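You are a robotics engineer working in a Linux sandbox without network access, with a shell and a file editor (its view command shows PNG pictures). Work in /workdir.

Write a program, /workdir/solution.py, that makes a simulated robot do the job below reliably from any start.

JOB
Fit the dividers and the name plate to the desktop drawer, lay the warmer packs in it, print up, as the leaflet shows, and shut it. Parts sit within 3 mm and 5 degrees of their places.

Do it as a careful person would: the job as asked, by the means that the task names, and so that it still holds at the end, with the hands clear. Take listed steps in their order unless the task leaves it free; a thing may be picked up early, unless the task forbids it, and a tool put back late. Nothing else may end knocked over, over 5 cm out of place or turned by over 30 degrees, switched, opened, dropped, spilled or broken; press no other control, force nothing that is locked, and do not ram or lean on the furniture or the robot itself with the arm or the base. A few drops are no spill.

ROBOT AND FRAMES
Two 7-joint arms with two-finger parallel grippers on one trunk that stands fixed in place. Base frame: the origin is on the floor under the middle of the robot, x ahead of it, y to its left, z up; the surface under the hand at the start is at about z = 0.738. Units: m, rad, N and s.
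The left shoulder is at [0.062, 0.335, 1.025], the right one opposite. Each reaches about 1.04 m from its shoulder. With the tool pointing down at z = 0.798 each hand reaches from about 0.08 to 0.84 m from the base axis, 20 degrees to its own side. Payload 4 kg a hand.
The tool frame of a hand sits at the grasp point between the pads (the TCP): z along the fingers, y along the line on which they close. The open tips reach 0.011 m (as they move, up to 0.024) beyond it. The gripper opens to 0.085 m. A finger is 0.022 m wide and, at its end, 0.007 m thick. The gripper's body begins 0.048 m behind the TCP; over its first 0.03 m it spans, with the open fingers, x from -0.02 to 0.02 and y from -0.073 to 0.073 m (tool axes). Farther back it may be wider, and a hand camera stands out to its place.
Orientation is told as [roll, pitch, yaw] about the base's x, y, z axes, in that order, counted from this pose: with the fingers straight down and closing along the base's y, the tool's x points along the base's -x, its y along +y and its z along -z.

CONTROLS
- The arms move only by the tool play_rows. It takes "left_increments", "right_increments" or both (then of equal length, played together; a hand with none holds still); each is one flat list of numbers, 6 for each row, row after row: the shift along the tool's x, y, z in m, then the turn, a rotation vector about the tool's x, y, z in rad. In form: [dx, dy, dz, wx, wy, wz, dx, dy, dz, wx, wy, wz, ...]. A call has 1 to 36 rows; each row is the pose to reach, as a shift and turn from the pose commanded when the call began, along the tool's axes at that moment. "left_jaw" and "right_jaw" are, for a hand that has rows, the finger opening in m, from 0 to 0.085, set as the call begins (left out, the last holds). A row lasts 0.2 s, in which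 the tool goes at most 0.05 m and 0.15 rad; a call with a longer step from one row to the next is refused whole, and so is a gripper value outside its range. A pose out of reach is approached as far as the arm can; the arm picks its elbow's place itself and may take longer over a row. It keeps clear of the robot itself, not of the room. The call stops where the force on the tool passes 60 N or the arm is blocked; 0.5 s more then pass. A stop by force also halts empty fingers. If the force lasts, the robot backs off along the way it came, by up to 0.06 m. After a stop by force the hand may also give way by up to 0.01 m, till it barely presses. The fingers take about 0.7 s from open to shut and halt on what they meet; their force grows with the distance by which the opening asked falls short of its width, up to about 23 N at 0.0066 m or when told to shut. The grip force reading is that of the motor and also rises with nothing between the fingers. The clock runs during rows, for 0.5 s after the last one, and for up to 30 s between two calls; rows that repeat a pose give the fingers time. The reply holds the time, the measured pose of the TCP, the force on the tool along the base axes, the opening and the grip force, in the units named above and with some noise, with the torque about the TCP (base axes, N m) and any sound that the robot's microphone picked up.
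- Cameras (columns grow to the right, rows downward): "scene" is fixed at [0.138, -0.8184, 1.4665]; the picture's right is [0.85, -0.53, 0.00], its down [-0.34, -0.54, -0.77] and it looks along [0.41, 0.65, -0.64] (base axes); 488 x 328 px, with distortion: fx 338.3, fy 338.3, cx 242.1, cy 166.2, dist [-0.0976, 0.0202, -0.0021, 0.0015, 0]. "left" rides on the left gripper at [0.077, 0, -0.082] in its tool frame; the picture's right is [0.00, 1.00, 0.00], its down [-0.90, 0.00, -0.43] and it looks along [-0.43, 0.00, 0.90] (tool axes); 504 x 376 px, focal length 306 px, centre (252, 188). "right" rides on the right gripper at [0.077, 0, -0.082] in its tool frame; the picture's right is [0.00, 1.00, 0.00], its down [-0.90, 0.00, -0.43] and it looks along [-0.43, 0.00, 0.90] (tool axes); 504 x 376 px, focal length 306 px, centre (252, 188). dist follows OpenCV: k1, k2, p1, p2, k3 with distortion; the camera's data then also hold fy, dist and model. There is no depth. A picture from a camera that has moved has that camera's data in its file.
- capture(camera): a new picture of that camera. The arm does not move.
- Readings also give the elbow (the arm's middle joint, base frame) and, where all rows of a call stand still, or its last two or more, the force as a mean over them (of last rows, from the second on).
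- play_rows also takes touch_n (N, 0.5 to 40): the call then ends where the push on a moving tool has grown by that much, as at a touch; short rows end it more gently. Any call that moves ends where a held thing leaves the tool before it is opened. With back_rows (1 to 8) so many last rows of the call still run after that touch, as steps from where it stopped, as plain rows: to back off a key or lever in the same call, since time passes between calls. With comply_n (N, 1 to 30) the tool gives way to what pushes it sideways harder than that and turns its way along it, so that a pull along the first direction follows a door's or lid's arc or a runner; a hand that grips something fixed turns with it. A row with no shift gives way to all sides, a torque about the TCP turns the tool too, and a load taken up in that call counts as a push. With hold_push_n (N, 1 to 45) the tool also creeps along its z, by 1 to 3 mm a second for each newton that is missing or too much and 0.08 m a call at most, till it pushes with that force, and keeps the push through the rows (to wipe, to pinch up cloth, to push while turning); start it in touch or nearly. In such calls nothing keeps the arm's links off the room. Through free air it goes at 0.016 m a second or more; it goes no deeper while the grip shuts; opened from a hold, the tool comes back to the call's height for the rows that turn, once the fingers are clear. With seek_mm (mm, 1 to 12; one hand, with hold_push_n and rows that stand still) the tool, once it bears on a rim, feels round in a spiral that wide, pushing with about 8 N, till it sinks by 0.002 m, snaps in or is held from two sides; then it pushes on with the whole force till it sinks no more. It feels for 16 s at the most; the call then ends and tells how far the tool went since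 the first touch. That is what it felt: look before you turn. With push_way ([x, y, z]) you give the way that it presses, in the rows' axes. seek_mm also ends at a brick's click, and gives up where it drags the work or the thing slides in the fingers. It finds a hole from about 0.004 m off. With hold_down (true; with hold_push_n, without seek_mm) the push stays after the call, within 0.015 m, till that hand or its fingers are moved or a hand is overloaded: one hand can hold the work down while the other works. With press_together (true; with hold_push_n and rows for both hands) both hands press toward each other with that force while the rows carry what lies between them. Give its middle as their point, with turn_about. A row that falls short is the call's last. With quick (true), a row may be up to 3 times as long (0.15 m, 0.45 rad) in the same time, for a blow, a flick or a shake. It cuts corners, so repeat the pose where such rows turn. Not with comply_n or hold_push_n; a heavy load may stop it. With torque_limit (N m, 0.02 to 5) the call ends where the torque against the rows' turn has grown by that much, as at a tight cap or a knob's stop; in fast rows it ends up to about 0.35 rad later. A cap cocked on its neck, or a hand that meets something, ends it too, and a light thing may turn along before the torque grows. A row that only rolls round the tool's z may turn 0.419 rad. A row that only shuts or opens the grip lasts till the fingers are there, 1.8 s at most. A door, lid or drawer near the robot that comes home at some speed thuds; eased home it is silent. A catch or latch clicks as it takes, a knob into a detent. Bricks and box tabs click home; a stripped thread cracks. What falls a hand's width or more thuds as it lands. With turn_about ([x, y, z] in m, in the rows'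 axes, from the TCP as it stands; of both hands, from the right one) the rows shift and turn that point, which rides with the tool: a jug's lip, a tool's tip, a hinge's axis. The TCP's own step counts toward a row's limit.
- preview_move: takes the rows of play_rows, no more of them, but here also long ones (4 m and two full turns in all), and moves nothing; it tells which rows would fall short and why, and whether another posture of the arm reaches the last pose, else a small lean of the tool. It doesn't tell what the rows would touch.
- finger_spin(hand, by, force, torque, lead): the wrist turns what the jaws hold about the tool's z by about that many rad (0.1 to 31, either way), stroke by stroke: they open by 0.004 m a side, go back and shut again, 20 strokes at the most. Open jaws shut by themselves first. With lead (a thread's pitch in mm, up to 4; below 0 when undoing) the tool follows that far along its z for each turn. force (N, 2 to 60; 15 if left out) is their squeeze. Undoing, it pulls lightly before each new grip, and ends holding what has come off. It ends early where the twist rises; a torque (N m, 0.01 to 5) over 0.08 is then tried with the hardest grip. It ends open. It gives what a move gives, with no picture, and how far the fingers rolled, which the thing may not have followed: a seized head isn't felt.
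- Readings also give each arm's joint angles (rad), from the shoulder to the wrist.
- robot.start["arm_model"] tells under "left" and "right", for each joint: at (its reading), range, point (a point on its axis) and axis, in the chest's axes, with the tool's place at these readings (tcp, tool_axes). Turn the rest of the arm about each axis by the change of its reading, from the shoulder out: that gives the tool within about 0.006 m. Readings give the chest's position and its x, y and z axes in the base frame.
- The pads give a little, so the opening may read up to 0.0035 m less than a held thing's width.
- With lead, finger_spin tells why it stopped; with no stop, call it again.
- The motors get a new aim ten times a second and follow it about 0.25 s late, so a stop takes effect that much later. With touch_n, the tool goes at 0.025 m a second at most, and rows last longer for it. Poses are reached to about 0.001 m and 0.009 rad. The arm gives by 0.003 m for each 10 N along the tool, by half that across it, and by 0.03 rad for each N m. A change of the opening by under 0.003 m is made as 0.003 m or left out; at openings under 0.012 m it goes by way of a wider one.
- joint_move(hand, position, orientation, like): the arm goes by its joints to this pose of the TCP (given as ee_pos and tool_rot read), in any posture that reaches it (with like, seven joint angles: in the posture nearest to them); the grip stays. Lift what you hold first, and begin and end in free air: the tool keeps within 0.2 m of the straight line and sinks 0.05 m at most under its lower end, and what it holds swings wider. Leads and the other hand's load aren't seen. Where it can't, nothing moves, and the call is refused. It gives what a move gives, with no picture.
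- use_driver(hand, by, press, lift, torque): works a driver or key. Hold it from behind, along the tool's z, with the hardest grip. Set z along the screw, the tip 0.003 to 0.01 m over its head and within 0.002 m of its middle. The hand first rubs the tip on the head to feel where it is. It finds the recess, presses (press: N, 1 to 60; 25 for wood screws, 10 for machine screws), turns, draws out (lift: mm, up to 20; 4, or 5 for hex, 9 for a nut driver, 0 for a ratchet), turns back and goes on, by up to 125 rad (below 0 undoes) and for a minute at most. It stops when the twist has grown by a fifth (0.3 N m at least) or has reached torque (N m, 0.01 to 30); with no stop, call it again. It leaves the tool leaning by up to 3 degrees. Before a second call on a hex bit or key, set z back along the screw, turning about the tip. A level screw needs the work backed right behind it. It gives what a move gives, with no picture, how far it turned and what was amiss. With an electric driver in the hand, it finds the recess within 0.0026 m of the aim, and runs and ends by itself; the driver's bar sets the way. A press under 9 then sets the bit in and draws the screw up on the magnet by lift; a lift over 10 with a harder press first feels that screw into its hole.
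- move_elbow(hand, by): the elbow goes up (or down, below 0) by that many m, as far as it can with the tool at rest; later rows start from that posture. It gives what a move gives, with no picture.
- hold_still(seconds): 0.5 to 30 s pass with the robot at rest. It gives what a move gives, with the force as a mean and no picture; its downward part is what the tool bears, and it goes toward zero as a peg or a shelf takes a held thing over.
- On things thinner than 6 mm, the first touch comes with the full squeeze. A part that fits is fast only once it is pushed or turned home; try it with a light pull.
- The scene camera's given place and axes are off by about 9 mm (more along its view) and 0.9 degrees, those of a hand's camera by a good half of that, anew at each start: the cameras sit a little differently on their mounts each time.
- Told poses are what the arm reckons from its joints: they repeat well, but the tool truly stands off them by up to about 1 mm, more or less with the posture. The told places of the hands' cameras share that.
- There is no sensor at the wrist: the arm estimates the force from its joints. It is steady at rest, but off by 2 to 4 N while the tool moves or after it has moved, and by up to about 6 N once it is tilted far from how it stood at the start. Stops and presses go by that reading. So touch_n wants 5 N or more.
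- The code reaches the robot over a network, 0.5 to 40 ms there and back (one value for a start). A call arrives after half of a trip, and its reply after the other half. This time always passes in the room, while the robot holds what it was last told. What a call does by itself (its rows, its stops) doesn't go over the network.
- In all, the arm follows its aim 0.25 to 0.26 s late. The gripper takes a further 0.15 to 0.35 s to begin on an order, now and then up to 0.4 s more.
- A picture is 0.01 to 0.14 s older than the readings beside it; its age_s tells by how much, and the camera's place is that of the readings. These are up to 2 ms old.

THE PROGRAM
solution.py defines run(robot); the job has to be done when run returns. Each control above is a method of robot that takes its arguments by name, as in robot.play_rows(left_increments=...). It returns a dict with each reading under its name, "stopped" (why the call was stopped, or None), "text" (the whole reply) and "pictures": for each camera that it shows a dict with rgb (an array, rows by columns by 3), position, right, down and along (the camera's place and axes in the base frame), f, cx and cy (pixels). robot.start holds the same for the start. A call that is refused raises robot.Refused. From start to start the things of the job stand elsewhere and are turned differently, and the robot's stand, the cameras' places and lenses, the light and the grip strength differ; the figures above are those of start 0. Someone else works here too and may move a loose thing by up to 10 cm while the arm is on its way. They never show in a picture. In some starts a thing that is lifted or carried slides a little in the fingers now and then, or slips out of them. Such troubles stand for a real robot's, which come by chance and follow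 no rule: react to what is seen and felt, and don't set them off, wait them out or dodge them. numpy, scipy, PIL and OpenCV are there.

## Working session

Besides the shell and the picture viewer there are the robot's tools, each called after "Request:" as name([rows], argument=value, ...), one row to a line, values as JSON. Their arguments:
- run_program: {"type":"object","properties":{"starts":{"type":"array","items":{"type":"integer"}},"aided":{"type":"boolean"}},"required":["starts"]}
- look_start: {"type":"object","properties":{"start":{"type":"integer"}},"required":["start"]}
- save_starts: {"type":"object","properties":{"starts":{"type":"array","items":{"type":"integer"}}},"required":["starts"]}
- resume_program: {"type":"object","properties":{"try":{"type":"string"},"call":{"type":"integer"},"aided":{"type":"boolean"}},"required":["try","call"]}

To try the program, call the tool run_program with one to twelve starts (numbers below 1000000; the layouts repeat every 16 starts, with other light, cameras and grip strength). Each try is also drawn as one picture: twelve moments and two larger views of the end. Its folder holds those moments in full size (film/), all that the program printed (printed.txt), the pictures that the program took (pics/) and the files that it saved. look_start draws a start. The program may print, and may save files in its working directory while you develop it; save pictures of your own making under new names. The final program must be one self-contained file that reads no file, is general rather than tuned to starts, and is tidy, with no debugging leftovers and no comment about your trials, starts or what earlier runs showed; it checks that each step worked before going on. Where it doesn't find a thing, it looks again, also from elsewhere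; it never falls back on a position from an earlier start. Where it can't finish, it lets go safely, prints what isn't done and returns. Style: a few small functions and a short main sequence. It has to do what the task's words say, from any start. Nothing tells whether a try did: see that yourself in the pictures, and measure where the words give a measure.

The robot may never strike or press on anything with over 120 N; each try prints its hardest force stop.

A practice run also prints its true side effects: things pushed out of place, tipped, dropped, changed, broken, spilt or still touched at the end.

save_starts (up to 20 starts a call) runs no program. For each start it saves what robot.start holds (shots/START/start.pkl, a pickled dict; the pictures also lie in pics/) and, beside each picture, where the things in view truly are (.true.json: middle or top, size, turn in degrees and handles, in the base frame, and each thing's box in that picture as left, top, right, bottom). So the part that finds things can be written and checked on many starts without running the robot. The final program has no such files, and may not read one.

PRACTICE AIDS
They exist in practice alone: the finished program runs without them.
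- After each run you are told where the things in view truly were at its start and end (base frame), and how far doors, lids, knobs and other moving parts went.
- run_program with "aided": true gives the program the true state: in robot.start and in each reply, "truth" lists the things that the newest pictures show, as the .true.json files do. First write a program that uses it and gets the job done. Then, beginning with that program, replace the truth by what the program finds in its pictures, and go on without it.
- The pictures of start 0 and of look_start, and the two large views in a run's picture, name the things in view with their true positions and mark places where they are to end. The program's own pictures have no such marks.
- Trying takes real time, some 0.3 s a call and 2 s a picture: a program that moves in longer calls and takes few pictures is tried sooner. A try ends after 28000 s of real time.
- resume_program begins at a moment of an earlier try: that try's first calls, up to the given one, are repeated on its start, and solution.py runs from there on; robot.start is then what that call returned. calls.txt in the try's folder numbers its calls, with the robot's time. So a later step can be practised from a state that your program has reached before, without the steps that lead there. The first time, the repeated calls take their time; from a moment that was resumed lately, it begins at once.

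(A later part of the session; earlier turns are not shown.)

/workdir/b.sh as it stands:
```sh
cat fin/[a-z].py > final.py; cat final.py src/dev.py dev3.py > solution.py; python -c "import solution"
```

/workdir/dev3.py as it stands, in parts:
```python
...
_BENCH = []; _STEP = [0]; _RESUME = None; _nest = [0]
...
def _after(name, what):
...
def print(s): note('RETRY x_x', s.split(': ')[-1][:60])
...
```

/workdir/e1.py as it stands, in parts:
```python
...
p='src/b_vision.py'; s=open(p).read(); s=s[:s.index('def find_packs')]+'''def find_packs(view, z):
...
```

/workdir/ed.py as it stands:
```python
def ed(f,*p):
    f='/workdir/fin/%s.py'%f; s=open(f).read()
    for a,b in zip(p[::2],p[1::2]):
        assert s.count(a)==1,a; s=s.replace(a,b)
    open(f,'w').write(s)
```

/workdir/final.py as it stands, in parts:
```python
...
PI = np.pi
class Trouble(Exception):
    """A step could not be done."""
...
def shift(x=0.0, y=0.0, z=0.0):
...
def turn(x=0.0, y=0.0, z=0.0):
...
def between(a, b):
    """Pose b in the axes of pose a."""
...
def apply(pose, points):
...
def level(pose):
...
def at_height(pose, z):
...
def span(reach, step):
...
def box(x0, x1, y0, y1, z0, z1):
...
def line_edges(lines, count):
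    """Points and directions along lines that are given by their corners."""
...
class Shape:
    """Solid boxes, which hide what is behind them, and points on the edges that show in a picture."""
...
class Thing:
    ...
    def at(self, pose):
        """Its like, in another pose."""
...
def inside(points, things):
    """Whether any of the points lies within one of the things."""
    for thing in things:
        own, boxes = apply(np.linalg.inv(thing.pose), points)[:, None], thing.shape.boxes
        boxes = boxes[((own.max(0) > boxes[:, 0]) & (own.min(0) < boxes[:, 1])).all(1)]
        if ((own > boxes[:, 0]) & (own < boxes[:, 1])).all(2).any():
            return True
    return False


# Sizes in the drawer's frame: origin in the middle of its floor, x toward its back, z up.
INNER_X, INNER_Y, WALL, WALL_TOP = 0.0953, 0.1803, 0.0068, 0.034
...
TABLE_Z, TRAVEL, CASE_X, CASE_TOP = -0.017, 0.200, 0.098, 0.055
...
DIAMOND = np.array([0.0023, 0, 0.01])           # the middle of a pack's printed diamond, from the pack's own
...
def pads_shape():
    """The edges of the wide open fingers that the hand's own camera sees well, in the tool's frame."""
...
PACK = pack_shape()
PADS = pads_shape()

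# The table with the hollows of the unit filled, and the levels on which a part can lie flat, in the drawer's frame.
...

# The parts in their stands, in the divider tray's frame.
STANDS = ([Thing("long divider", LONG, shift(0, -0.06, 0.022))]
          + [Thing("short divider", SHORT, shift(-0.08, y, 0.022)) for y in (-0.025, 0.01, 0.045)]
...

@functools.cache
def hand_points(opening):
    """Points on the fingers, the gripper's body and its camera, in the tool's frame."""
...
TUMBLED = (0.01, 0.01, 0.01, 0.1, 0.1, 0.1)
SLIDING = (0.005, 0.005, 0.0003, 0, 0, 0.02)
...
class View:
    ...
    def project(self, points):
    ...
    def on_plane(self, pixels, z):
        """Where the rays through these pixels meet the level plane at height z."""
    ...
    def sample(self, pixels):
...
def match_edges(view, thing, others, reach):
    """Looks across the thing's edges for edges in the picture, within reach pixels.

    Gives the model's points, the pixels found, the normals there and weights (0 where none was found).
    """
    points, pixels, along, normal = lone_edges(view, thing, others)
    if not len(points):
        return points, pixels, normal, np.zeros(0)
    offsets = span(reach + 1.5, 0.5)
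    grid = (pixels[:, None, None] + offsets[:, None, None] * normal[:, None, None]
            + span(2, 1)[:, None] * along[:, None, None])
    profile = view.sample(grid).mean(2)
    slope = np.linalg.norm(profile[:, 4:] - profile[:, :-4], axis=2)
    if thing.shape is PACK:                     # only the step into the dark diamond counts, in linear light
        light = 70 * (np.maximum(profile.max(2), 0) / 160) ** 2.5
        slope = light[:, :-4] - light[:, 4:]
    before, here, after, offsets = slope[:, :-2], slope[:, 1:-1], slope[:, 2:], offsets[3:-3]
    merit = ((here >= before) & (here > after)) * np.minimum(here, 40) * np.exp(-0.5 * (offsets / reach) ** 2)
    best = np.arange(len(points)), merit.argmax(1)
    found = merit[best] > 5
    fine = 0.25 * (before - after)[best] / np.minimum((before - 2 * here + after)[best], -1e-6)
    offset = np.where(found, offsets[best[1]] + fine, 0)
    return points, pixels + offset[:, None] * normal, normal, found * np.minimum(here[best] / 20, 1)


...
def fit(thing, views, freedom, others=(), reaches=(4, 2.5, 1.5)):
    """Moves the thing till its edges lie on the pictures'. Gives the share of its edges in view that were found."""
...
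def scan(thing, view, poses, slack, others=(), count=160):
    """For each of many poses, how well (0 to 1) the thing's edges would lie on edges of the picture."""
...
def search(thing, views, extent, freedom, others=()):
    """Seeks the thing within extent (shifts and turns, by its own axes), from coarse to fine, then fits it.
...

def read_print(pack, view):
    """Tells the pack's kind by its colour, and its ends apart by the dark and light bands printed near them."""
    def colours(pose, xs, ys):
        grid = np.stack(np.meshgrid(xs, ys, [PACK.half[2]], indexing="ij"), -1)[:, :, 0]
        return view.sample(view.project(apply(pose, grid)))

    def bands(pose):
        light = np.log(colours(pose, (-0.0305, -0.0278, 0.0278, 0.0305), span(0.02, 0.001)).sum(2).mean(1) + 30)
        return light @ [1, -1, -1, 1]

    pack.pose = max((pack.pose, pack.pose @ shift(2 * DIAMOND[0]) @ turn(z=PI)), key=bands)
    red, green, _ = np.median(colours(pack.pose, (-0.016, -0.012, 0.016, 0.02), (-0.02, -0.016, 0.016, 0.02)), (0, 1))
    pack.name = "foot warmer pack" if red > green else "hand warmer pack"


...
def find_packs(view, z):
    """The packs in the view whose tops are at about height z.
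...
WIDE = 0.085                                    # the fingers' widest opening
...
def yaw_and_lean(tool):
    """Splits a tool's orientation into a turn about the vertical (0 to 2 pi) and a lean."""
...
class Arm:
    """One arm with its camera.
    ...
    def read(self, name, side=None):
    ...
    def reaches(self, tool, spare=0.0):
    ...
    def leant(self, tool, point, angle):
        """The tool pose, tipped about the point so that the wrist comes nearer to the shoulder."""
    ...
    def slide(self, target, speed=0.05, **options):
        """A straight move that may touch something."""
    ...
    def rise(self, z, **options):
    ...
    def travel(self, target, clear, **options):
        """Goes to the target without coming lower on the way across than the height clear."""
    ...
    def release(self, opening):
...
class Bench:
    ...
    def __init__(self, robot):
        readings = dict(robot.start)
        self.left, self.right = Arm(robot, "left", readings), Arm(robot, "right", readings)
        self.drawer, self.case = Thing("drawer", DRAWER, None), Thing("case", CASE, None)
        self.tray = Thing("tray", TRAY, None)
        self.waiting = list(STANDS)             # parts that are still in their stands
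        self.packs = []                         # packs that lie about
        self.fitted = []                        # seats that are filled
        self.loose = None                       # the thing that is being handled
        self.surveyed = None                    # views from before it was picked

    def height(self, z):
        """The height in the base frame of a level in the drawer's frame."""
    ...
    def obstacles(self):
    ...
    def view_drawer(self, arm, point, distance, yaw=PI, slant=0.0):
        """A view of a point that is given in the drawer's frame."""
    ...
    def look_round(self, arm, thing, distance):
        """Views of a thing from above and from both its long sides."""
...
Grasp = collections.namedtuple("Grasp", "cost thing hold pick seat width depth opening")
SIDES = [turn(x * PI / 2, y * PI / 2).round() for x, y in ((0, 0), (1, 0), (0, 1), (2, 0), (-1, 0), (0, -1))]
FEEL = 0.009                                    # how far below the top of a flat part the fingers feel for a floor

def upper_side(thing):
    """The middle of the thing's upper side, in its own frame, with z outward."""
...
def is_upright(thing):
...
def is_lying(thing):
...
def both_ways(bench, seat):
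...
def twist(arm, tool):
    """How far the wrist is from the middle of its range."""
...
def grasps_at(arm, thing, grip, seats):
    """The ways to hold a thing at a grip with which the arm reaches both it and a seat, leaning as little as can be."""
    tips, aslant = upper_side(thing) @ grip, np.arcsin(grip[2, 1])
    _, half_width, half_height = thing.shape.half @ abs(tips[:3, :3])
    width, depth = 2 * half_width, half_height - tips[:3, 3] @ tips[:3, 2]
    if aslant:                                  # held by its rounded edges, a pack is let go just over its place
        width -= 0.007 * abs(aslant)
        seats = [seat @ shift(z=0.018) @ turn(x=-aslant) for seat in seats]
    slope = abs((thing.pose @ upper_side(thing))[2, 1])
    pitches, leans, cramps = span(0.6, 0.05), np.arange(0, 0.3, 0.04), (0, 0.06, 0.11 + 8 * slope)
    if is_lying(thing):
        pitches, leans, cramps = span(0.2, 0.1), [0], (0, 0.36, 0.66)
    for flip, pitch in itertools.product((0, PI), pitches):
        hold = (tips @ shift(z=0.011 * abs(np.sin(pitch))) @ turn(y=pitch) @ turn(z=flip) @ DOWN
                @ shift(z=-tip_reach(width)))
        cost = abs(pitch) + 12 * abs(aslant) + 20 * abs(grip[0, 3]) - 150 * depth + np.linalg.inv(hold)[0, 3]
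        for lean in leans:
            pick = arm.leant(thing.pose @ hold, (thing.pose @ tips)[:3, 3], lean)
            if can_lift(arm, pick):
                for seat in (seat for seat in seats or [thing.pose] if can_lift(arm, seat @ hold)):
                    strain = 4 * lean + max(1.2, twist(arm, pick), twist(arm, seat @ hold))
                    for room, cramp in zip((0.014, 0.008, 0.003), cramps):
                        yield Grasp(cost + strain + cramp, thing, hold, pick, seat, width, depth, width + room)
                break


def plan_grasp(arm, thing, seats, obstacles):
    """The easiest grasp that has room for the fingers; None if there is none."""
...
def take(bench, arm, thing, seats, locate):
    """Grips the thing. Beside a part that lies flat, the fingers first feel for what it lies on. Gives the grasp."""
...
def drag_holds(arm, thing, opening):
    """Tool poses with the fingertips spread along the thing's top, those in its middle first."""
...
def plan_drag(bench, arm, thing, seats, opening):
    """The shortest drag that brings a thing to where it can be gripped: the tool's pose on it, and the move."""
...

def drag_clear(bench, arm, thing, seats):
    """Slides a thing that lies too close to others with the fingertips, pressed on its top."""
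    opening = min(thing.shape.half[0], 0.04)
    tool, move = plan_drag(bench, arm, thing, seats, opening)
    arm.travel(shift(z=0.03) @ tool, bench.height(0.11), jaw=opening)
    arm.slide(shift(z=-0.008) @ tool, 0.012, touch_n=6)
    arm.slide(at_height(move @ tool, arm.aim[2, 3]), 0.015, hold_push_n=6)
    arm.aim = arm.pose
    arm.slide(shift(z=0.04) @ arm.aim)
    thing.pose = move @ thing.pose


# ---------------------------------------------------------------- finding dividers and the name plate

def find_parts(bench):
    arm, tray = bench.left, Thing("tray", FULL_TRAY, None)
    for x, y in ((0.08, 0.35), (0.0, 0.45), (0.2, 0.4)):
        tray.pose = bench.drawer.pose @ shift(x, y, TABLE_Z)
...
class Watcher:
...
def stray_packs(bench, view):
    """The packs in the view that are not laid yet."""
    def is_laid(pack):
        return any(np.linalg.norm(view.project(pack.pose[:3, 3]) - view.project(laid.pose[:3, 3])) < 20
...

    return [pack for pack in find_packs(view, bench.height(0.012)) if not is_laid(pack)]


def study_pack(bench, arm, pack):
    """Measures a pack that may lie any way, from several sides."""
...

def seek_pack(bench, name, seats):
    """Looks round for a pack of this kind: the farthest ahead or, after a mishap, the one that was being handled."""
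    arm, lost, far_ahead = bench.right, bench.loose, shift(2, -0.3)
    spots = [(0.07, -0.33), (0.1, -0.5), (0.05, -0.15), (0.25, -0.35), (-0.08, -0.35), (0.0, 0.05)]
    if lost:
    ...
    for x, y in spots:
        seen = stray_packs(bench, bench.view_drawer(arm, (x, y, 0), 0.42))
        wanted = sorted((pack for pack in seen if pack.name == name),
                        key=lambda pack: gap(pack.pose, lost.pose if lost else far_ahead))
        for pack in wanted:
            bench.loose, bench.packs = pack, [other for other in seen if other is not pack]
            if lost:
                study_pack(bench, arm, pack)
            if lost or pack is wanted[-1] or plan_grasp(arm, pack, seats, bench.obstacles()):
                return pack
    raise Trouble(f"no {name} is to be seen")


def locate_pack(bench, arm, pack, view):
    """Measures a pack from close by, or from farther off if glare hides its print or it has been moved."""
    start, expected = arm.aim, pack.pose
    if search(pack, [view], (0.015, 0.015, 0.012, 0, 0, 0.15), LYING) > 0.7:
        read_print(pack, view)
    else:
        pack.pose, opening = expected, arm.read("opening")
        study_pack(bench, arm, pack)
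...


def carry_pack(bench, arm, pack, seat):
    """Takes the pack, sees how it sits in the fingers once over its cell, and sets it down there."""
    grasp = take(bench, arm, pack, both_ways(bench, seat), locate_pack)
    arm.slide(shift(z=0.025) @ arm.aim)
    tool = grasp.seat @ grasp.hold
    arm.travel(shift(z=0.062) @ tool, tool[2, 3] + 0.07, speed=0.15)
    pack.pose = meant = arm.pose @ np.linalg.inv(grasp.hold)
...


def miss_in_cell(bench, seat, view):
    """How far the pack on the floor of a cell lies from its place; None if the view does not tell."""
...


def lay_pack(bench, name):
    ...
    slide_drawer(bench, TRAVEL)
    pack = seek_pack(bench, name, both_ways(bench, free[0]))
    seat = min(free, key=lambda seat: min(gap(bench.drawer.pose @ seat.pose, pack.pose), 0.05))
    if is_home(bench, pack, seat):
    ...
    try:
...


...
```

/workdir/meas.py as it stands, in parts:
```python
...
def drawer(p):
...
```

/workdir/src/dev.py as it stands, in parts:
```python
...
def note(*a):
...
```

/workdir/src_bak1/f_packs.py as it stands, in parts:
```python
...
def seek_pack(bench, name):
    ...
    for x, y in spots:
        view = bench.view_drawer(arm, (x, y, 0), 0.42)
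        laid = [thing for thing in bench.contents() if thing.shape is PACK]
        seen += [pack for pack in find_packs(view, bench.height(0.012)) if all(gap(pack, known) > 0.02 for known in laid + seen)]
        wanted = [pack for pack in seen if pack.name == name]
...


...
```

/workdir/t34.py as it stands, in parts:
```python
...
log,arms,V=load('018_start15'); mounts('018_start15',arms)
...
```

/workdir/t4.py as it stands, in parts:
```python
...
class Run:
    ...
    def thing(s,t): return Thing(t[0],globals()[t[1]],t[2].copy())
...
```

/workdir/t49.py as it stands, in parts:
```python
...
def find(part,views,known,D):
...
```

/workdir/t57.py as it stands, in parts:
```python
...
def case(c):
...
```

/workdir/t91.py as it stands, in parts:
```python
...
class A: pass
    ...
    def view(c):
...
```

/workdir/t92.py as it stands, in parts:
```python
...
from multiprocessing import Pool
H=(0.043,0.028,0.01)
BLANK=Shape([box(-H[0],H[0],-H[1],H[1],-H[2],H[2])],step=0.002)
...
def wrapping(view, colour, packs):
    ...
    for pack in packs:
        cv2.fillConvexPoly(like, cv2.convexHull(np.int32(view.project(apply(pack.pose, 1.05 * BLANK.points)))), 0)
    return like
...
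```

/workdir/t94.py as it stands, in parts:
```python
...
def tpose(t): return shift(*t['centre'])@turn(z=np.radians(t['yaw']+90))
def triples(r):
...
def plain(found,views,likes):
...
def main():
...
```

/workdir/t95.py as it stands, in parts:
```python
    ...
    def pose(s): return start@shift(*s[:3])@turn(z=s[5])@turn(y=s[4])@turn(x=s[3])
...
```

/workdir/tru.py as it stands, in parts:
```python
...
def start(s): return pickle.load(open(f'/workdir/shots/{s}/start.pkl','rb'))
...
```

View /workdir/my/d1.png

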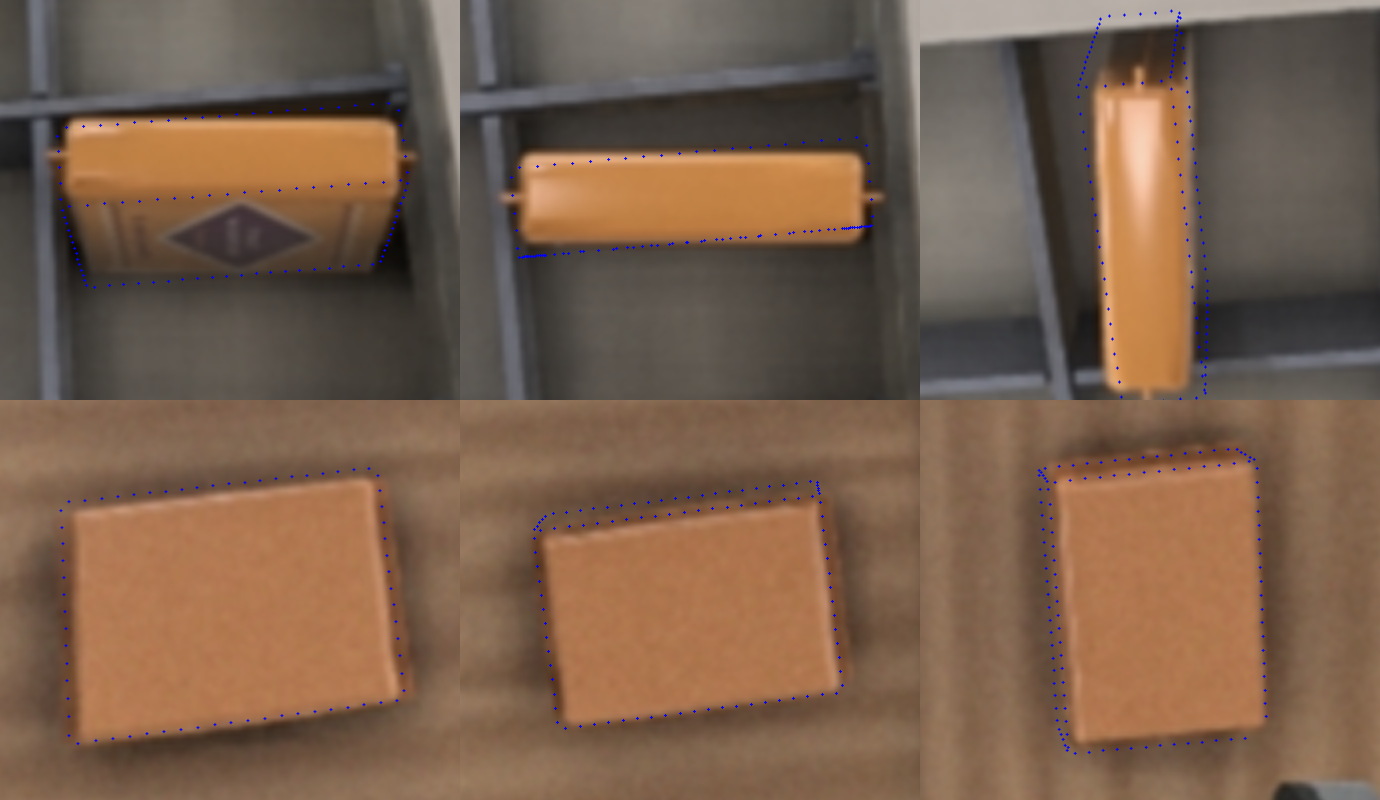

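```bash
cd /workdir && sed -i 's/^H=(0.043,0.028,0.01)/H=(0.0383,0.0274,0.0095)/; s/1.05 \* BLANK.points/1.12 * BLANK.points/' t92.py && OMP_NUM_THREADS=1 python t94.py | cut -c1-85; cat > t97.py <<'E'
from t94 import *
import t94
def face(k):
    side=SIDES[k]; h=abs(side[:3,:3]).T@H
    c=apply(side,np.array([(1,1,1),(1,-1,1),(-1,-1,1),(-1,1,1),(1,1,1)])*h)
    return Shape(PACK.boxes*np.divide(H,PACK.half),step=0.002,edges=line_edges([c],25))
FACES=[face(k) for k in range(2)]
def study(views,colour,packs,known,start):
    likes=[wrapping(v,colour,packs) for v in views]
    for v,l in zip(views,likes): v.edges=v.edges*cv2.dilate(l,np.ones((7,7)))**0.3
    finds=[]
    for side,shape in zip(SIDES,FACES):
        found=Thing('x',shape,start@side); axes=abs(side[:3,:3])
        search(found,views,np.r_[(0.02,0.02,0.035)@axes,(0.6,0.6,PI/2)@axes],TUMBLED)
        share=search(found,views,(0.006,0.006,0.006,0.2,0.15,0.1),TUMBLED,known+packs)
        finds.append((share+np.mean([scan(found,v,found.pose[None],1,known+packs)[0] for v in views]),share,found))
    m,share,found=max(finds,key=lambda f:f[0])
    return found,share,m,likes
t94.study=study
if __name__=='__main__': main()
E
echo; OMP_NUM_THREADS=1 python t97.py | cut -c1-85
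```

```text
('058', 125) f tilt 180/1 err 1.9 share 0.87 m 1.60 plain [0.71 0.65 0.72] 6s
('058', 131) f tilt 180/3 err 2.9 share 0.88 m 1.63 plain [0.5  0.64 0.65] 6s
('059', 52) h tilt 180/1 err 2.5 share 0.86 m 1.71 plain [0.97 0.98 0.95] 6s
('059', 58) h tilt 180/4 err 2.7 share 0.80 m 1.65 plain [0.93 0.82 0.65] 7s
('059', 83) h tilt 180/2 err 2.3 share 0.82 m 1.64 plain [0.97 0.93 0.95] 6s
('059', 89) h tilt 180/3 err 2.4 share 0.85 m 1.68 plain [0.97 0.91 0.72] 6s
('059', 176) f tilt 180/5 err 2.7 share 0.81 m 1.51 plain [0.85 0.89 0.76] 5s
('059', 182) f tilt 180/3 err 2.6 share 0.77 m 1.47 plain [0.87 0.93 0.26] 6s
('059', 182) h tilt 180/7 err 4.1 share 0.82 m 1.59 plain [0.03 0.17 0.99] 6s
('059', 238) h tilt 180/3 err 1.7 share 0.77 m 1.56 plain [0.93 0.87 0.93] 5s
('059', 244) h tilt 180/7 err 3.4 share 0.81 m 1.61 plain [0.95 0.05 0.77] 6s
('061', 21) f tilt 180/3 err 3.2 share 0.91 m 1.66 plain [0.92 0.91 0.87] 6s
('061', 27) f tilt 180/3 err 2.3 share 0.77 m 1.50 plain [0.92 0.82 0.95] 5s
('058', 71) f tilt 166/15 err 2.5 share 0.80 m 1.46 plain [0.61 0.69 0.66] 6s
('058', 77) f tilt 166/15 err 2.8 share 0.90 m 1.55 plain [0.49 0.54 0.83] 6s
('059', 21) f tilt 90/90 err 1.2 share 0.93 m 1.62 plain [0.95 0.97 0.96] 6s
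('059', 27) f tilt 90/88 err 2.2 share 0.83 m 1.60 plain [0.98 0.95 0.85] 6s
('061', 112) h tilt 90/89 err 1.7 share 0.94 m 1.53 plain [0.87 0.88 0.43] 6s
('061', 118) h tilt 90/90 err 2.4 share 0.91 m 1.66 plain [0.76 0.87 0.73] 6s
('053', 6) f tilt 50/51 err 0.8 share 0.71 m 1.37 plain [0.26 0.26 0.22] 7s
('054', 155) f tilt 44/48 err 1.2 share 0.80 m 1.53 plain [0.72 0.97 0.92] 7s
('059', 120) h tilt 6/9 err 1.5 share 0.83 m 1.55 plain [0. 0. 0.] 6s
('053', 37) f tilt 0/3 err 1.5 share 0.88 m 1.60 plain [0. 0. 0.] 6s
('054', 115) f tilt 0/2 err 1.8 share 0.83 m 1.60 plain [0. 0. 0.] 6s
('054', 227) f tilt 0/2 err 1.8 share 0.80 m 1.39 plain [0. 0. 0.] 7s
('054', 227) h tilt 0/7 err 2.8 share 0.73 m 1.24 plain [0. 0. 0.] 6s
('054', 328) f tilt 0/5 err 3.4 share 0.88 m 1.61 plain [0. 0. 0.] 6s
('058', 17) h tilt 0/4 err 3.1 share 0.87 m 1.70 plain [0. 0. 0.] 6s
('058', 71) h tilt 0/1 err 2.0 share 0.87 m 1.61 plain [0. 0. 0.] 5s
('058', 77) h tilt 0/2 err 1.9 share 0.87 m 1.62 plain [0. 0. 0.] 6s
('061', 118) f tilt 0/3 err 3.1 share 0.84 m 1.67 plain [0. 0. 0.] 6s
('061', 213) f tilt 0/1 err 2.0 share 0.86 m 1.69 plain [0. 0. 0.] 6s

('058', 125) f tilt 180/76 err 34.8 share 0.97 m 1.83 plain [0.74 0.65 0.2 ] 4s
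('058', 131) f tilt 180/86 err 30.6 share 1.00 m 1.81 plain [0.51 0.62 0.66] 4s
('059', 52) h tilt 180/2 err 2.3 share 0.87 m 1.77 plain [0.97 0.98 0.95] 5s
('059', 58) h tilt 180/5 err 2.7 share 0.86 m 1.77 plain [0.93 0.82 0.65] 4s
('059', 83) h tilt 180/2 err 2.3 share 0.84 m 1.77 plain [0.97 0.93 0.95] 4s
('059', 89) h tilt 180/3 err 2.4 share 0.91 m 1.82 plain [0.97 0.91 0.72] 4s
('059', 176) f tilt 180/58 err 27.9 share 1.00 m 1.86 plain [0.   0.49 0.73] 4s
('059', 182) f tilt 180/9 err 3.1 share 0.88 m 1.64 plain [0.86 0.92 0.26] 4s
('059', 182) h tilt 180/89 err 40.6 share 0.98 m 1.80 plain [0.58 0.38 0.  ] 4s
('059', 238) h tilt 180/68 err 31.8 share 0.94 m 1.84 plain [0.   0.93 0.93] 4s
('059', 244) h tilt 180/7 err 1.4 share 0.76 m 1.63 plain [0.95 0.05 0.8 ] 4s
('061', 21) f tilt 180/51 err 25.6 share 0.98 m 1.79 plain [0.   0.88 0.81] 4s
('061', 27) f tilt 180/11 err 1.5 share 0.84 m 1.64 plain [0.92 0.82 0.94] 4s
('058', 71) f tilt 166/16 err 2.5 share 0.86 m 1.56 plain [0.61 0.69 0.66] 4s
('058', 77) f tilt 166/70 err 22.4 share 0.96 m 1.60 plain [0.51 0.52 0.69] 4s
('059', 21) f tilt 90/36 err 38.8 share 1.00 m 1.89 plain [0.91 0.28 0.  ] 4s
('059', 27) f tilt 90/88 err 24.4 share 1.00 m 1.70 plain [0.95 0.51 0.5 ] 4s
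('061', 112) h tilt 90/80 err 17.9 share 0.85 m 1.45 plain [0.77 0.36 0.  ] 4s
('061', 118) h tilt 90/68 err 14.9 share 0.73 m 1.28 plain [0. 0. 0.] 4s
('053', 6) f tilt 50/75 err 12.5 share 1.00 m 1.64 plain [0.27 0.1  0.28] 5s
('054', 155) f tilt 44/32 err 8.3 share 0.80 m 1.55 plain [0.02 0.   0.01] 4s
('059', 120) h tilt 6/73 err 33.8 share 0.99 m 1.79 plain [0.21 0.02 0.29] 4s
('053', 37) f tilt 0/3 err 1.4 share 0.91 m 1.68 plain [0. 0. 0.] 4s
('054', 115) f tilt 0/5 err 3.8 share 0.91 m 1.75 plain [0. 0. 0.] 4s
('054', 227) f tilt 0/84 err 29.8 share 0.97 m 1.62 plain [0.   0.   0.11] 4s
('054', 227) h tilt 0/7 err 3.7 share 0.81 m 1.37 plain [0. 0. 0.] 3s
('054', 328) f tilt 0/5 err 3.4 share 0.94 m 1.78 plain [0. 0. 0.] 4s
('058', 17) h tilt 0/4 err 3.1 share 0.92 m 1.79 plain [0. 0. 0.] 4s
('058', 71) h tilt 0/2 err 1.9 share 1.00 m 1.85 plain [0. 0. 0.] 4s
('058', 77) h tilt 0/4 err 1.0 share 0.94 m 1.78 plain [0. 0. 0.] 4s
('061', 118) f tilt 0/4 err 2.6 share 0.95 m 1.84 plain [0. 0. 0.] 4s
('061', 213) f tilt 0/67 err 31.7 share 0.94 m 1.83 plain [0.37 0.11 0.28] 4s
```

```bash
cd /workdir && cat > t98.py <<'E'
from t94 import *
import t94
CFG=eval(sys.argv[1])
def st(views,colour,packs,known,start,h,w,n):
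    B=Shape([box(-h[0],h[0],-h[1],h[1],-h[2],h[2])],step=0.002)
    likes=[wrapping(v,colour,packs) for v in views]
    for v,l in zip(views,likes):
        v.__dict__.pop('edges',0)
        if w: v.edges=v.edges*cv2.dilate(l,np.ones((7,7)))**w
    finds=[]
    for side in SIDES[:n]:
        found=Thing('x',B,start@side); axes=abs(side[:3,:3])
        search(found,views,np.r_[(0.02,0.02,0.035)@axes,(0.6,0.6,PI/2)@axes],TUMBLED)
        share=search(found,views,(0.006,0.006,0.006,0.2,0.15,0.1),TUMBLED,known+packs)
        finds.append((np.mean([scan(found,v,found.pose[None],1,known+packs)[0] for v in views]),share,found))
    m,share,found=max(finds,key=lambda f:f[0])
    return found,share,m,likes,max(finds,key=lambda f:f[1])[2]
def job(r):
    out=[]
    for key,views,t,col,packs,known,start in triples(r):
      if t['tilt']>30:
        for i,c in enumerate(CFG):
            found,share,m,likes,f2=st(views,col,packs,known,start,*c)
            tl=np.degrees(np.arccos(abs(found.pose[2,2])))
            out.append((i,0,*((found.pose[:3,3]-t['centre'])*1e3),abs(tl-min(t['tilt'],180-t['tilt'])),share,m,plain(found,views,likes).max(),np.linalg.norm(f2.pose[:3,3]-t['centre'])>0.006))
            if len(sys.argv)>2 and t['name'][0]=='f' and key[0]=='058':
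              for d in ((-0.1,0),(0,-0.08),(-0.08,-0.07)):
                found,share,m,likes,_=st(views,col,packs+[Thing('p',PACK,tpose(t))],known,start@shift(*d),*c); print(i,key,'neg %.2f %.2f'%(share,m),plain(found,views,likes))
    return out
if __name__=='__main__':
    with Pool(2) as P: R=np.array(sum(P.map(job,sorted(glob.glob('runs/05[3489]_*')+glob.glob('runs/06[1]_*'),key=lambda r:'059' not in r),1),[]))
    np.set_printoptions(precision=2,suppress=True)
    for i,c in enumerate(CFG):
        x=R[R[:,0]==i][:,2:]; print(c,'mean',x.mean(0),'\n   max',abs(x).max(0)[:4],'min',x.min(0)[4:7])
E
OMP_NUM_THREADS=1 python t98.py "[((0.0383,0.0274,0.0095),0.3,2),((0.038,0.0272,0.009),0.3,2),((0.038,0.0272,0.009),0,2),((0.0377,0.027,0.0085),0.3,2)]" neg
```

```text
((0.0383, 0.0274, 0.0095), 0.3, 2) mean [ 0.22  0.01 -2.12  2.51  0.83  0.74  0.87  0.  ] 
   max [1.31 1.3  3.97 7.24] min [0.69 0.6  0.26]
((0.038, 0.0272, 0.009), 0.3, 2) mean [ 0.2  -0.08 -0.8   2.8   0.84  0.74  0.87  0.  ] 
   max [1.3  2.3  2.43 7.5 ] min [0.68 0.61 0.26]
((0.038, 0.0272, 0.009), 0, 2) mean [ 0.23  0.01 -0.65  1.98  0.84  0.84  0.87  0.  ] 
   max [1.29 1.45 2.43 6.74] min [0.74 0.76 0.26]
((0.0377, 0.027, 0.0085), 0.3, 2) mean [ 0.33 -0.06  0.31  2.23  0.86  0.75  0.87  0.  ] 
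   max [1.48 1.68 1.87 6.76] min [0.73 0.6  0.27]
```

```bash
cd /workdir && cp -r fin fin_v057 && cat > e90.py <<'E'
from ed import ed
ed('a','''PADS = pads_shape()
''','''BLANK = Shape([box(-0.0378, 0.0378, -0.0272, 0.0272, -0.0087, 0.0087)], step=0.002)   # a pack whose print is hidden
PADS = pads_shape()
''')
ed('b','''def read_print(pack, view):
    """Tells the pack's kind by its colour, and its ends apart by the dark and light bands printed near them."""
    def colours(pose, xs, ys):
        grid = np.stack(np.meshgrid(xs, ys, [PACK.half[2]], indexing="ij"), -1)[:, :, 0]
        return view.sample(view.project(apply(pose, grid)))

    def bands(pose):
        light = np.log(colours(pose, (-0.0305, -0.0278, 0.0278, 0.0305), span(0.02, 0.001)).sum(2).mean(1) + 30)
        return light @ [1, -1, -1, 1]

    pack.pose = max((pack.pose, pack.pose @ shift(2 * DIAMOND[0]) @ turn(z=PI)), key=bands)
    red, green, _ = np.median(colours(pack.pose, (-0.016, -0.012, 0.016, 0.02), (-0.02, -0.016, 0.016, 0.02)), (0, 1))
''','''def face_colours(view, pose, xs, ys):
    """The colours at a grid of points on the upper face of a pack in this pose."""
    grid = np.stack(np.meshgrid(xs, ys, [PACK.half[2]], indexing="ij"), -1)[:, :, 0]
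    return view.sample(view.project(apply(pose, grid)))


def wrapper_colour(pack, view):
    return np.median(face_colours(view, pack.pose, (-0.016, -0.012, 0.016, 0.02), (-0.02, -0.016, 0.016, 0.02)), (0, 1))


def colour_match(colours, wanted):
    """How like (0 to 1) each of the colours is to the wanted one. The hue counts for more than the brightness."""
    off = np.log((abs(colours) + 8) / (wanted + 8)) @ np.transpose([[12, -12, 0], [2.5, 2.5, -5], [1, 1, 1]])
    return np.exp(-0.5 * (off ** 2).sum(-1))


def read_print(pack, view):
    """Tells the pack's kind by its colour, and its ends apart by the dark and light bands printed near them."""
    def bands(pose):
        light = face_colours(view, pose, (-0.0305, -0.0278, 0.0278, 0.0305), span(0.02, 0.001)).sum(2).mean(1)
        return np.log(light + 30) @ [1, -1, -1, 1]

    pack.pose = max((pack.pose, pack.pose @ shift(2 * DIAMOND[0]) @ turn(z=PI)), key=bands)
    red, green, _ = wrapper_colour(pack, view)
''','''@functools.cache
def lettering():''','''def find_patch(view, colour, packs):
    """The pixel in the middle of a pack's worth of this colour that belongs to none of the packs, or None."""
    match = colour_match(view.rgb, colour)
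    for pack in packs:
        cv2.fillConvexPoly(match, cv2.convexHull(np.int32(view.project(apply(pack.pose, 1.12 * BLANK.points)))), 0)
    _, most, _, pixel = cv2.minMaxLoc(cv2.GaussianBlur(match, (0, 0), 7) - cv2.GaussianBlur(match, (0, 0), 30) / 2)
    return pixel if most > 0.4 else None


def fit_blank(pack, views, others):
    """Measures by its edges a pack that may lie flat or stand on edge. Gives the share of them that was found."""
    finds = []
    for side in SIDES[:2]:
        found, axes = pack.at(pack.pose @ side), abs(side[:3, :3])
        search(found, views, np.r_[(0.025, 0.025, 0.04) @ axes, (0.6, 0.6, PI / 2) @ axes], TUMBLED)
        finds.append((search(found, views, (0.006, 0.006, 0.006, 0.2, 0.15, 0.1), TUMBLED, others), found.pose))
    share, pose = max(finds, key=lambda find: find[0])
    pack.pose = level(pose) if abs(pose[2, 2]) > np.cos(0.12) else pose @ turn(x=PI * (pose[2, 2] < 0))
    return share


@functools.cache
def lettering():''')
S='SIDES = [turn(x * PI / 2, y * PI / 2).round() for x, y in ((0, 0), (1, 0), (0, 1), (2, 0), (-1, 0), (0, -1))]\n'
ed('e',S,'')
ed('a','''# The parts in their stands''','''# The turns that bring each of a thing's sides to the top.
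'''+S+'''
# The parts in their stands''')
ed('d','''        self.fitted = []  ''','''        self.colours = {}                       # those seen on the wrappers of each kind of pack
        self.fitted = []  ''')
ed('e','''    if thing.shape is PACK:
        return [shift(x, 0, -depth)''','''    if thing.shape in (PACK, BLANK):
        return [shift(x, 0, -depth)''',
'''        return False
    return not is_lying(grasp.thing)''','''        return False
    if grasp.thing.shape is BLANK:
        return not inside(apply(grasp.seat @ grasp.hold, hand_points(grasp.opening)), obstacles)
    return not is_lying(grasp.thing)''',
'''    for flip, pitch in itertools.product((0, PI), pitches):''','''    if thing.shape is BLANK:                    # to be turned over, it is taken with the hand well aslant
        pitches = np.outer((1, -1), (0.45, 0.6, 0.75, 0.9)).ravel()
    for flip, pitch in itertools.product((0, PI), pitches):''',
'''                    strain = 4 * lean + max(1.2, twist(arm, pick), twist(arm, seat @ hold))
''','''                    put = seat @ hold
                    strain = 4 * (lean + max(-0.4, put[2, 2])) + max(1.2, twist(arm, pick), twist(arm, put))
''',
'''def drag_clear(bench, arm, thing, seats):
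    """Slides a thing that lies too close to others with the fingertips, pressed on its top."""
    opening = min(thing.shape.half[0], 0.04)
    tool, move = plan_drag(bench, arm, thing, seats, opening)
    arm.travel''','''def drag(bench, arm, thing, opening, tool, move):
    """Presses the fingertips on a thing's top and draws it along."""
    arm.travel''',
'''    thing.pose = move @ thing.pose
''','''    thing.pose = move @ thing.pose


def drag_clear(bench, arm, thing, seats):
    """Slides a thing that lies too close to others to where it can be gripped."""
    opening = min(thing.shape.half[0], 0.04)
    drag(bench, arm, thing, opening, *plan_drag(bench, arm, thing, seats, opening))
''')
ed('g','''    return [pack for pack in find_packs(view, bench.height(0.012)) if not is_laid(pack)]
''','''    packs = find_packs(view, bench.height(0.012))
    for pack in packs:
        bench.colours.setdefault(pack.name, []).append(wrapper_colour(pack, view))
    return [pack for pack in packs if not is_laid(pack)]


def find_tumbled(bench, name, view, seen):
    """A pack of this kind in the view that has come to stand on edge or to lie print down, or None."""
    colour, others = np.median(bench.colours[name], 0), bench.known() + seen
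    pixel = find_patch(view, colour, [thing for thing in others if thing.shape is PACK])
    if pixel is None:
        return None
    pack = Thing(name, BLANK, shift(*view.on_plane(pixel, bench.height(0.025))[0]))
    views = bench.look_round(view.arm, pack, 0.3)
    share, middle = fit_blank(pack, views, others), span(0.006, 0.003)
    plain = max(colour_match(face_colours(view, pack.pose, middle, middle), colour).mean() for view in views)
    return pack if share > 0.7 and (plain > 0.3 or pack.pose[2, 2] < 0.55) else None
''',
'''def seek_pack(bench, name, seats):
    """Looks round for a pack of this kind: the farthest ahead or, after a mishap, the one that was being handled."""
    arm, lost, far_ahead = bench.right, bench.loose, shift(2, -0.3)
''','''def seek_pack(bench, free):
    """Looks round for a pack for the free seats: the farthest ahead or, after a mishap, the one that was handled."""
    arm, name, lost, far_ahead = bench.right, free[0].name, bench.loose, shift(2, -0.3)
''',
'''        seen = stray_packs(bench, bench.view_drawer(arm, (x, y, 0), 0.42))
''','''        view = bench.view_drawer(arm, (x, y, 0), 0.42)
        seen = stray_packs(bench, view)
''',
'''        for pack in wanted:
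            bench.loose, bench.packs = pack, [other for other in seen if other is not pack]
            if lost:
                study_pack(bench, arm, pack)
            if lost or pack is wanted[-1] or plan_grasp(arm, pack, seats, bench.obstacles()):
                return pack
''','''        if len(wanted) < (len(free) if lost else 1) and name in bench.colours:
            tumbled = find_tumbled(bench, name, view, seen)
            wanted = [tumbled] if tumbled else wanted
        for pack in wanted:
            bench.loose, bench.packs = pack, [other for other in seen if other is not pack]
            if lost and pack.shape is PACK:
                study_pack(bench, arm, pack)
            if lost or pack is wanted[-1] or plan_grasp(arm, pack, both_ways(bench, free[0]), bench.obstacles()):
                return pack
''',
'''def miss_in_cell(''','''def topple(bench, arm, pack):
    """Draws the top of a pack that stands on edge to the side where it has more room to lie."""
    def room(way):
        return next((step for step in range(8) if inside([foot + (0.01 + 0.01 * step) * way + k * way / 300
                                                          for k in range(3)], bench.obstacles())), 8)

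    top, outward = (pack.pose @ upper_side(pack))[:3, 3], pack.pose[:3, 2] * (1, 1, 0)
    foot = 1.4 * pack.pose[:3, 3] - 0.4 * top
    move = shift(*0.045 * max((-outward, outward), key=room) / np.linalg.norm(outward))
    tools = [arm.leant(drag_holds(arm, pack, 0)[0], top, lean) for lean in (0, 0.15, 0.3, 0.45)]
    drag(bench, arm, pack, 0, next((tool for tool in tools if arm.reaches(tool, 0.03)), tools[-1]), move)


def turn_over(bench, arm, pack):
    """Sets a pack that lay print down on its end on top of the case, so far past upright that it sinks on its back."""
    on_end = bench.case.pose @ shift(0.055, -0.12, CASE_TOP + 0.045) @ turn(z=PI / 2) @ turn(y=-1.95)
    grasp = take(bench, arm, pack, [on_end, on_end @ turn(z=PI)], locate_pack)
    arm.slide(shift(z=0.025) @ arm.aim)
    arm.travel(shift(z=0.03) @ grasp.seat @ grasp.hold, bench.height(0.18), speed=0.12)
    arm.slide(grasp.seat @ grasp.hold, 0.025, touch_n=8)
    arm.release(WIDE)
    arm.slide(arm.aim @ shift(z=-0.05), 0.03)


def miss_in_cell(''',
'''    start, expected = arm.aim, pack.pose
    if search(pack''','''    start, expected = arm.aim, pack.pose
    if pack.shape is BLANK:
        fit(pack, [view], SLIDING, bench.known() + bench.packs, (2.5, 1.5))
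    elif search(pack''',
'''    pack = seek_pack(bench, name, both_ways(bench, free[0]))
    seat = min''','''    pack = seek_pack(bench, free)
    if pack.shape is BLANK:
        set_right(bench, arm, pack)
        raise Trouble(f"a {name} did not lie print up")
    seat = min''',
'''def miss_in_cell(''','''def set_right(bench, arm, pack):
    """Brings a tumbled pack one step nearer to lying print up."""
    if not is_upright(pack):
        return topple(bench, arm, pack)
    try:
        return turn_over(bench, arm, pack)
    except NoRoom:
        return drag_clear(bench, arm, pack, [])


def miss_in_cell(''',
'''    grasp = take(bench, arm, pack, both_ways(bench, seat), locate_pack)
    arm.slide''','''    grasp = take(bench, arm, pack, both_ways(bench, seat), locate_pack)
    if pack.name != seat.name:
        raise Trouble(f"a {pack.name} is in the fingers")
    arm.slide''')
E
python e90.py && cat >> dev3.py <<'E'
_after('fit_blank', lambda r, p, *a: ('blank', p.name[:4], r, between(_BENCH[0].drawer.pose, p.pose)[:3, 3] * 1e3, 'tilt %.0f' % np.degrees(np.arccos(min(1, p.pose[2, 2]))), [(np.round((t['centre'] - p.pose[:3, 3]) * 1e3).tolist(), t['tilt']) for t in _REC.log[-1][2].get('truth') or [] if 'pack' in t['name'] and np.linalg.norm(t['centre'] - p.pose[:3, 3]) < 0.04]))
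_after('topple', lambda r, *a: ('toppled',))
_after('turn_over', lambda r, b, arm, p: ('turned', 'lean %.0f' % np.degrees(np.arccos(-arm.aim[2, 2])), 'camera', arm.aim[2, 0], arm.read('joint angles')))
E
cat > ex14.py <<'E'

# dev only: lets packs go on edge or upside down, to exercise the recovery
_travel = Arm.travel; _dropped = set(); _PLAN = {}
def _travel2(arm, target, clear, **o):
    import sys
    if not (arm.load and sys._getframe(1).f_code.co_name == 'carry_pack') or _STEP[0] in _dropped or _STEP[0] not in _PLAN:
        return _travel(arm, target, clear, **o)
    _dropped.add(_STEP[0]); bench = _BENCH[0]; grasp = arm.load
    x, y, z, roll, *more = _PLAN[_STEP[0]]; pitch, yaw = (more + [0, 0])[:2]
    tools = [bench.drawer.pose @ shift(x, y, z) @ turn(z=yaw) @ turn(x=roll) @ turn(y=pitch) @ turn(z=s) @ grasp.hold for s in (0, PI)]
    tool = min(tools, key=lambda t: abs(yaw_and_lean(t)[0] - PI))
    arm.rise(bench.height(0.16)); arm.slide(at_height(tool, bench.height(0.16)), 0.15); arm.slide(shift(z=0.02) @ tool); arm.slide(tool, 0.025, touch_n=8)
    arm.release(0.066); arm.slide(arm.aim @ shift(z=-0.04), 0.1); arm.slide(shift(z=0.05) @ arm.aim); note('DROP', _PLAN[_STEP[0]])
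    raise Trouble("dev drop")
Arm.travel = _travel2
E
cat > r.sh <<'E'
R=${1:-$(ls runs | tail -1)}; grep -v 'calib\|dev drop' runs/$R/notes.txt | sed 's/RETRY x_x/R:/; s/ warmer pack//' | cut -c1-130
E
python rs.py 055_start74
```

```text
[(0, 'step', 7), (14, 'let_go', 7), (20, 'step', 7), (50, 'step', 8), (64, 'let_go', 8), (69, 'step', 8), (88, 'step', 9), (102, 'let_go', 9), (107, 'step', 9), (141, 'step', 10), (153, 'let_go', 10), (154, 'step', 10), (166, 'let_go', 10), (167, 'step', 10), (179, 'let_go', 10), (180, 'step', 10), (192, 'let_go', 10), (193, 'step', 10), (205, 'let_go', 10), (206, 'step', 10), (218, 'let_go', 10), (219, 'step', 10), (231, 'let_go', 10), (232, 'step', 10), (244, 'let_go', 10)]
```

```bash
cd /workdir && python rs.py 055_start74 107 1
```

```text
(no output)
```

Request:
resume_program(try="055_start74", call=107, aided=true)

```text
start 74: the program ran to its end; ended at 241 s after 32 calls; force stops 0; side effects: none; picture: runs/062_start74/film.png
truly, at the start (base frame, m): long divider middle [0.601, 0.25, 0.764], turned -9.0 degrees; short divider middle [0.528, 0.297, 0.764], turned -9.0 degrees; short divider middle [0.533, 0.332, 0.764], turned -9.0 degrees; short divider middle [0.539, 0.366, 0.764], turned -9.0 degrees; name plate middle [0.684, 0.328, 0.766], turned -99.0 degrees; foot warmer pack middle [0.392, -0.274, 0.758], turned -93.0 degrees; foot warmer pack middle [0.474, -0.372, 0.758], turned -94.0 degrees; foot warmer pack middle [0.565, -0.382, 0.758], turned 87.0 degrees; foot warmer pack middle [0.666, -0.304, 0.758], turned -92.0 degrees; hand warmer pack middle [0.382, -0.362, 0.758], turned -100.0 degrees; hand warmer pack middle [0.483, -0.284, 0.758], turned 82.0 degrees;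 hand warmer pack middle [0.575, -0.294, 0.758], turned -99.0 degrees; hand warmer pack middle [0.669, -0.377, 0.758], turned 84.0 degrees; warmer tray middle [0.524, -0.333, 0.747], turned -96.0 degrees; desktop drawer middle [0.48, 0.002, 0.769], slid to 0.2 (shut 0.0, open 0.2); desktop drawer unit middle [0.719, -0.028, 0.778], turned -97.0 degrees
truly, at the end (base frame, m): long divider middle [0.515, -0.001, 0.775], turned -97.0 degrees; short divider middle [0.527, 0.088, 0.775], turned -7.0 degrees; short divider middle [0.533, 0.331, 0.764], turned -9.0 degrees; short divider middle [0.539, 0.366, 0.764], turned -9.0 degrees; name plate middle [0.684, 0.328, 0.766], turned -99.0 degrees; foot warmer pack middle [0.392, -0.274, 0.758], turned -93.0 degrees; foot warmer pack middle [0.474, -0.372, 0.758], turned -94.0 degrees; foot warmer pack middle [0.565, -0.382, 0.758], turned 87.0 degrees; foot warmer pack middle [0.569, 0.038, 0.769], turned -97.0 degrees; hand warmer pack middle [0.382, -0.362, 0.758], turned -100.0 degrees; hand warmer pack middle [0.483, -0.284, 0.758], turned 82.0 degrees; hand warmer pack middle [0.575, -0.294, 0.758], turned -99.0 degrees; hand warmer pack middle [0.669, -0.377, 0.758], turned 84.0 degrees; divider tray middle [0.611, 0.309, 0.751], turned -99.0 degrees; desktop drawer middle [0.48, 0.002, 0.769], slid to 0.2 (shut 0.0, open 0.2); desktop drawer unit middle [0.719, -0.028, 0.778], turned -97.0 degrees
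truly, parts that move: desktop drawer slides from 0 (shut) to 200 (open) mm: 200 at the start, 200 to 200 on the way, 200 at the end
```

```bash
cd /workdir && sh r.sh; head -3 runs/055_start74/calls.txt; wc -l runs/055_start74/calls.txt
```

```text
11 studied (188 -281 -0.69) tilt 0
19 took 0.056 (0.056) 0.059 lean 0
33 miss 0.0008385
1 7.0 s joint_move
2 14.7 s joint_move
3 18.0 s play_rows
408 runs/055_start74/calls.txt
```

Request:
resume_program(try="055_start74", call=270, aided=true)

```text
start 74: the program ran to its end; ended at 638 s after 84 calls; force stops 0; side effects: none; picture: runs/063_start74/film.png
truly, at the start (base frame, m): long divider middle [0.601, 0.25, 0.764], turned -9.0 degrees; short divider middle [0.528, 0.297, 0.764], turned -9.0 degrees; short divider middle [0.533, 0.332, 0.764], turned -9.0 degrees; short divider middle [0.539, 0.366, 0.764], turned -9.0 degrees; name plate middle [0.684, 0.328, 0.766], turned -99.0 degrees; foot warmer pack middle [0.392, -0.274, 0.758], turned -93.0 degrees; foot warmer pack middle [0.474, -0.372, 0.758], turned -94.0 degrees; foot warmer pack middle [0.565, -0.382, 0.758], turned 87.0 degrees; foot warmer pack middle [0.666, -0.304, 0.758], turned -92.0 degrees; hand warmer pack middle [0.382, -0.362, 0.758], turned -100.0 degrees; hand warmer pack middle [0.483, -0.284, 0.758], turned 82.0 degrees; hand warmer pack middle [0.575, -0.294, 0.758], turned -99.0 degrees; hand warmer pack middle [0.669, -0.377, 0.758], turned 84.0 degrees; warmer tray middle [0.524, -0.333, 0.747], turned -96.0 degrees; desktop drawer middle [0.48, 0.002, 0.769], slid to 0.2 (shut 0.0, open 0.2); desktop drawer unit middle [0.719, -0.028, 0.778], turned -97.0 degrees
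truly, at the end (base frame, m): long divider middle [0.515, -0.002, 0.775], turned -97.0 degrees; short divider middle [0.527, 0.087, 0.775], turned -7.0 degrees; short divider middle [0.515, -0.002, 0.775], turned -7.0 degrees; short divider middle [0.504, -0.091, 0.775], turned -7.0 degrees; name plate middle [0.684, 0.328, 0.766], turned -99.0 degrees; foot warmer pack middle [0.392, -0.275, 0.758], turned -93.0 degrees; foot warmer pack middle [0.568, 0.037, 0.769], turned -97.0 degrees; foot warmer pack middle [0.558, -0.053, 0.769], turned 82.0 degrees; foot warmer pack middle [0.58, 0.127, 0.769], turned -97.0 degrees; hand warmer pack middle [0.382, -0.362, 0.758], turned -100.0 degrees; hand warmer pack middle [0.482, -0.287, 0.758], turned 82.0 degrees; hand warmer pack middle [0.575, -0.298, 0.758], turned -97.0 degrees; hand warmer pack middle [0.668, -0.375, 0.758], turned 84.0 degrees; desktop drawer middle [0.48, 0.002, 0.769], slid to 0.1999 (shut 0.0, open 0.2); desktop drawer unit middle [0.719, -0.028, 0.778], turned -97.0 degrees; divider tray middle [0.611, 0.309, 0.751], turned -99.0 degrees
truly, parts that move: desktop drawer slides from 0 (shut) to 200 (open) mm: 200 at the start, 199.9 to 200 on the way, 199.9 at the end
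```

```bash
cd /workdir && sh r.sh
```

```text
11 blank foot 0.9611 (50.1 -225 1.14) tilt 19 [([-1.0, 0.0, -1.0], 163)]
17 drag foot (-99.9 -227 1.14)
17 R: a foot did not lie print up.
32 blank foot 0.8609 (-98 -228 -0.167) tilt 17 [([-1.0, 1.0, 0.0], 164)]
40 took 0.0544 (0.056) 0.0684 lean 30
47 turned lean 86 camera -0.9975 (-0.737 1.41 -0.826 1.29 -0.672 1.16 -0.899)
47 R: a foot did not lie print up.
59 blank foot 0.9209 (-87.7 -286 -0.481) tilt 0 [([-0.0, -0.0, 0.0], 0)]
65 studied (151 -141 65.8) tilt 1
72 took 0.056 (0.056) 0.07 lean 0
85 miss 0.0003375
```

```bash
cd /workdir && sh b.sh && echo "_SKIP = range(2, 99)" >> solution.py
```

```text
(no output)
```

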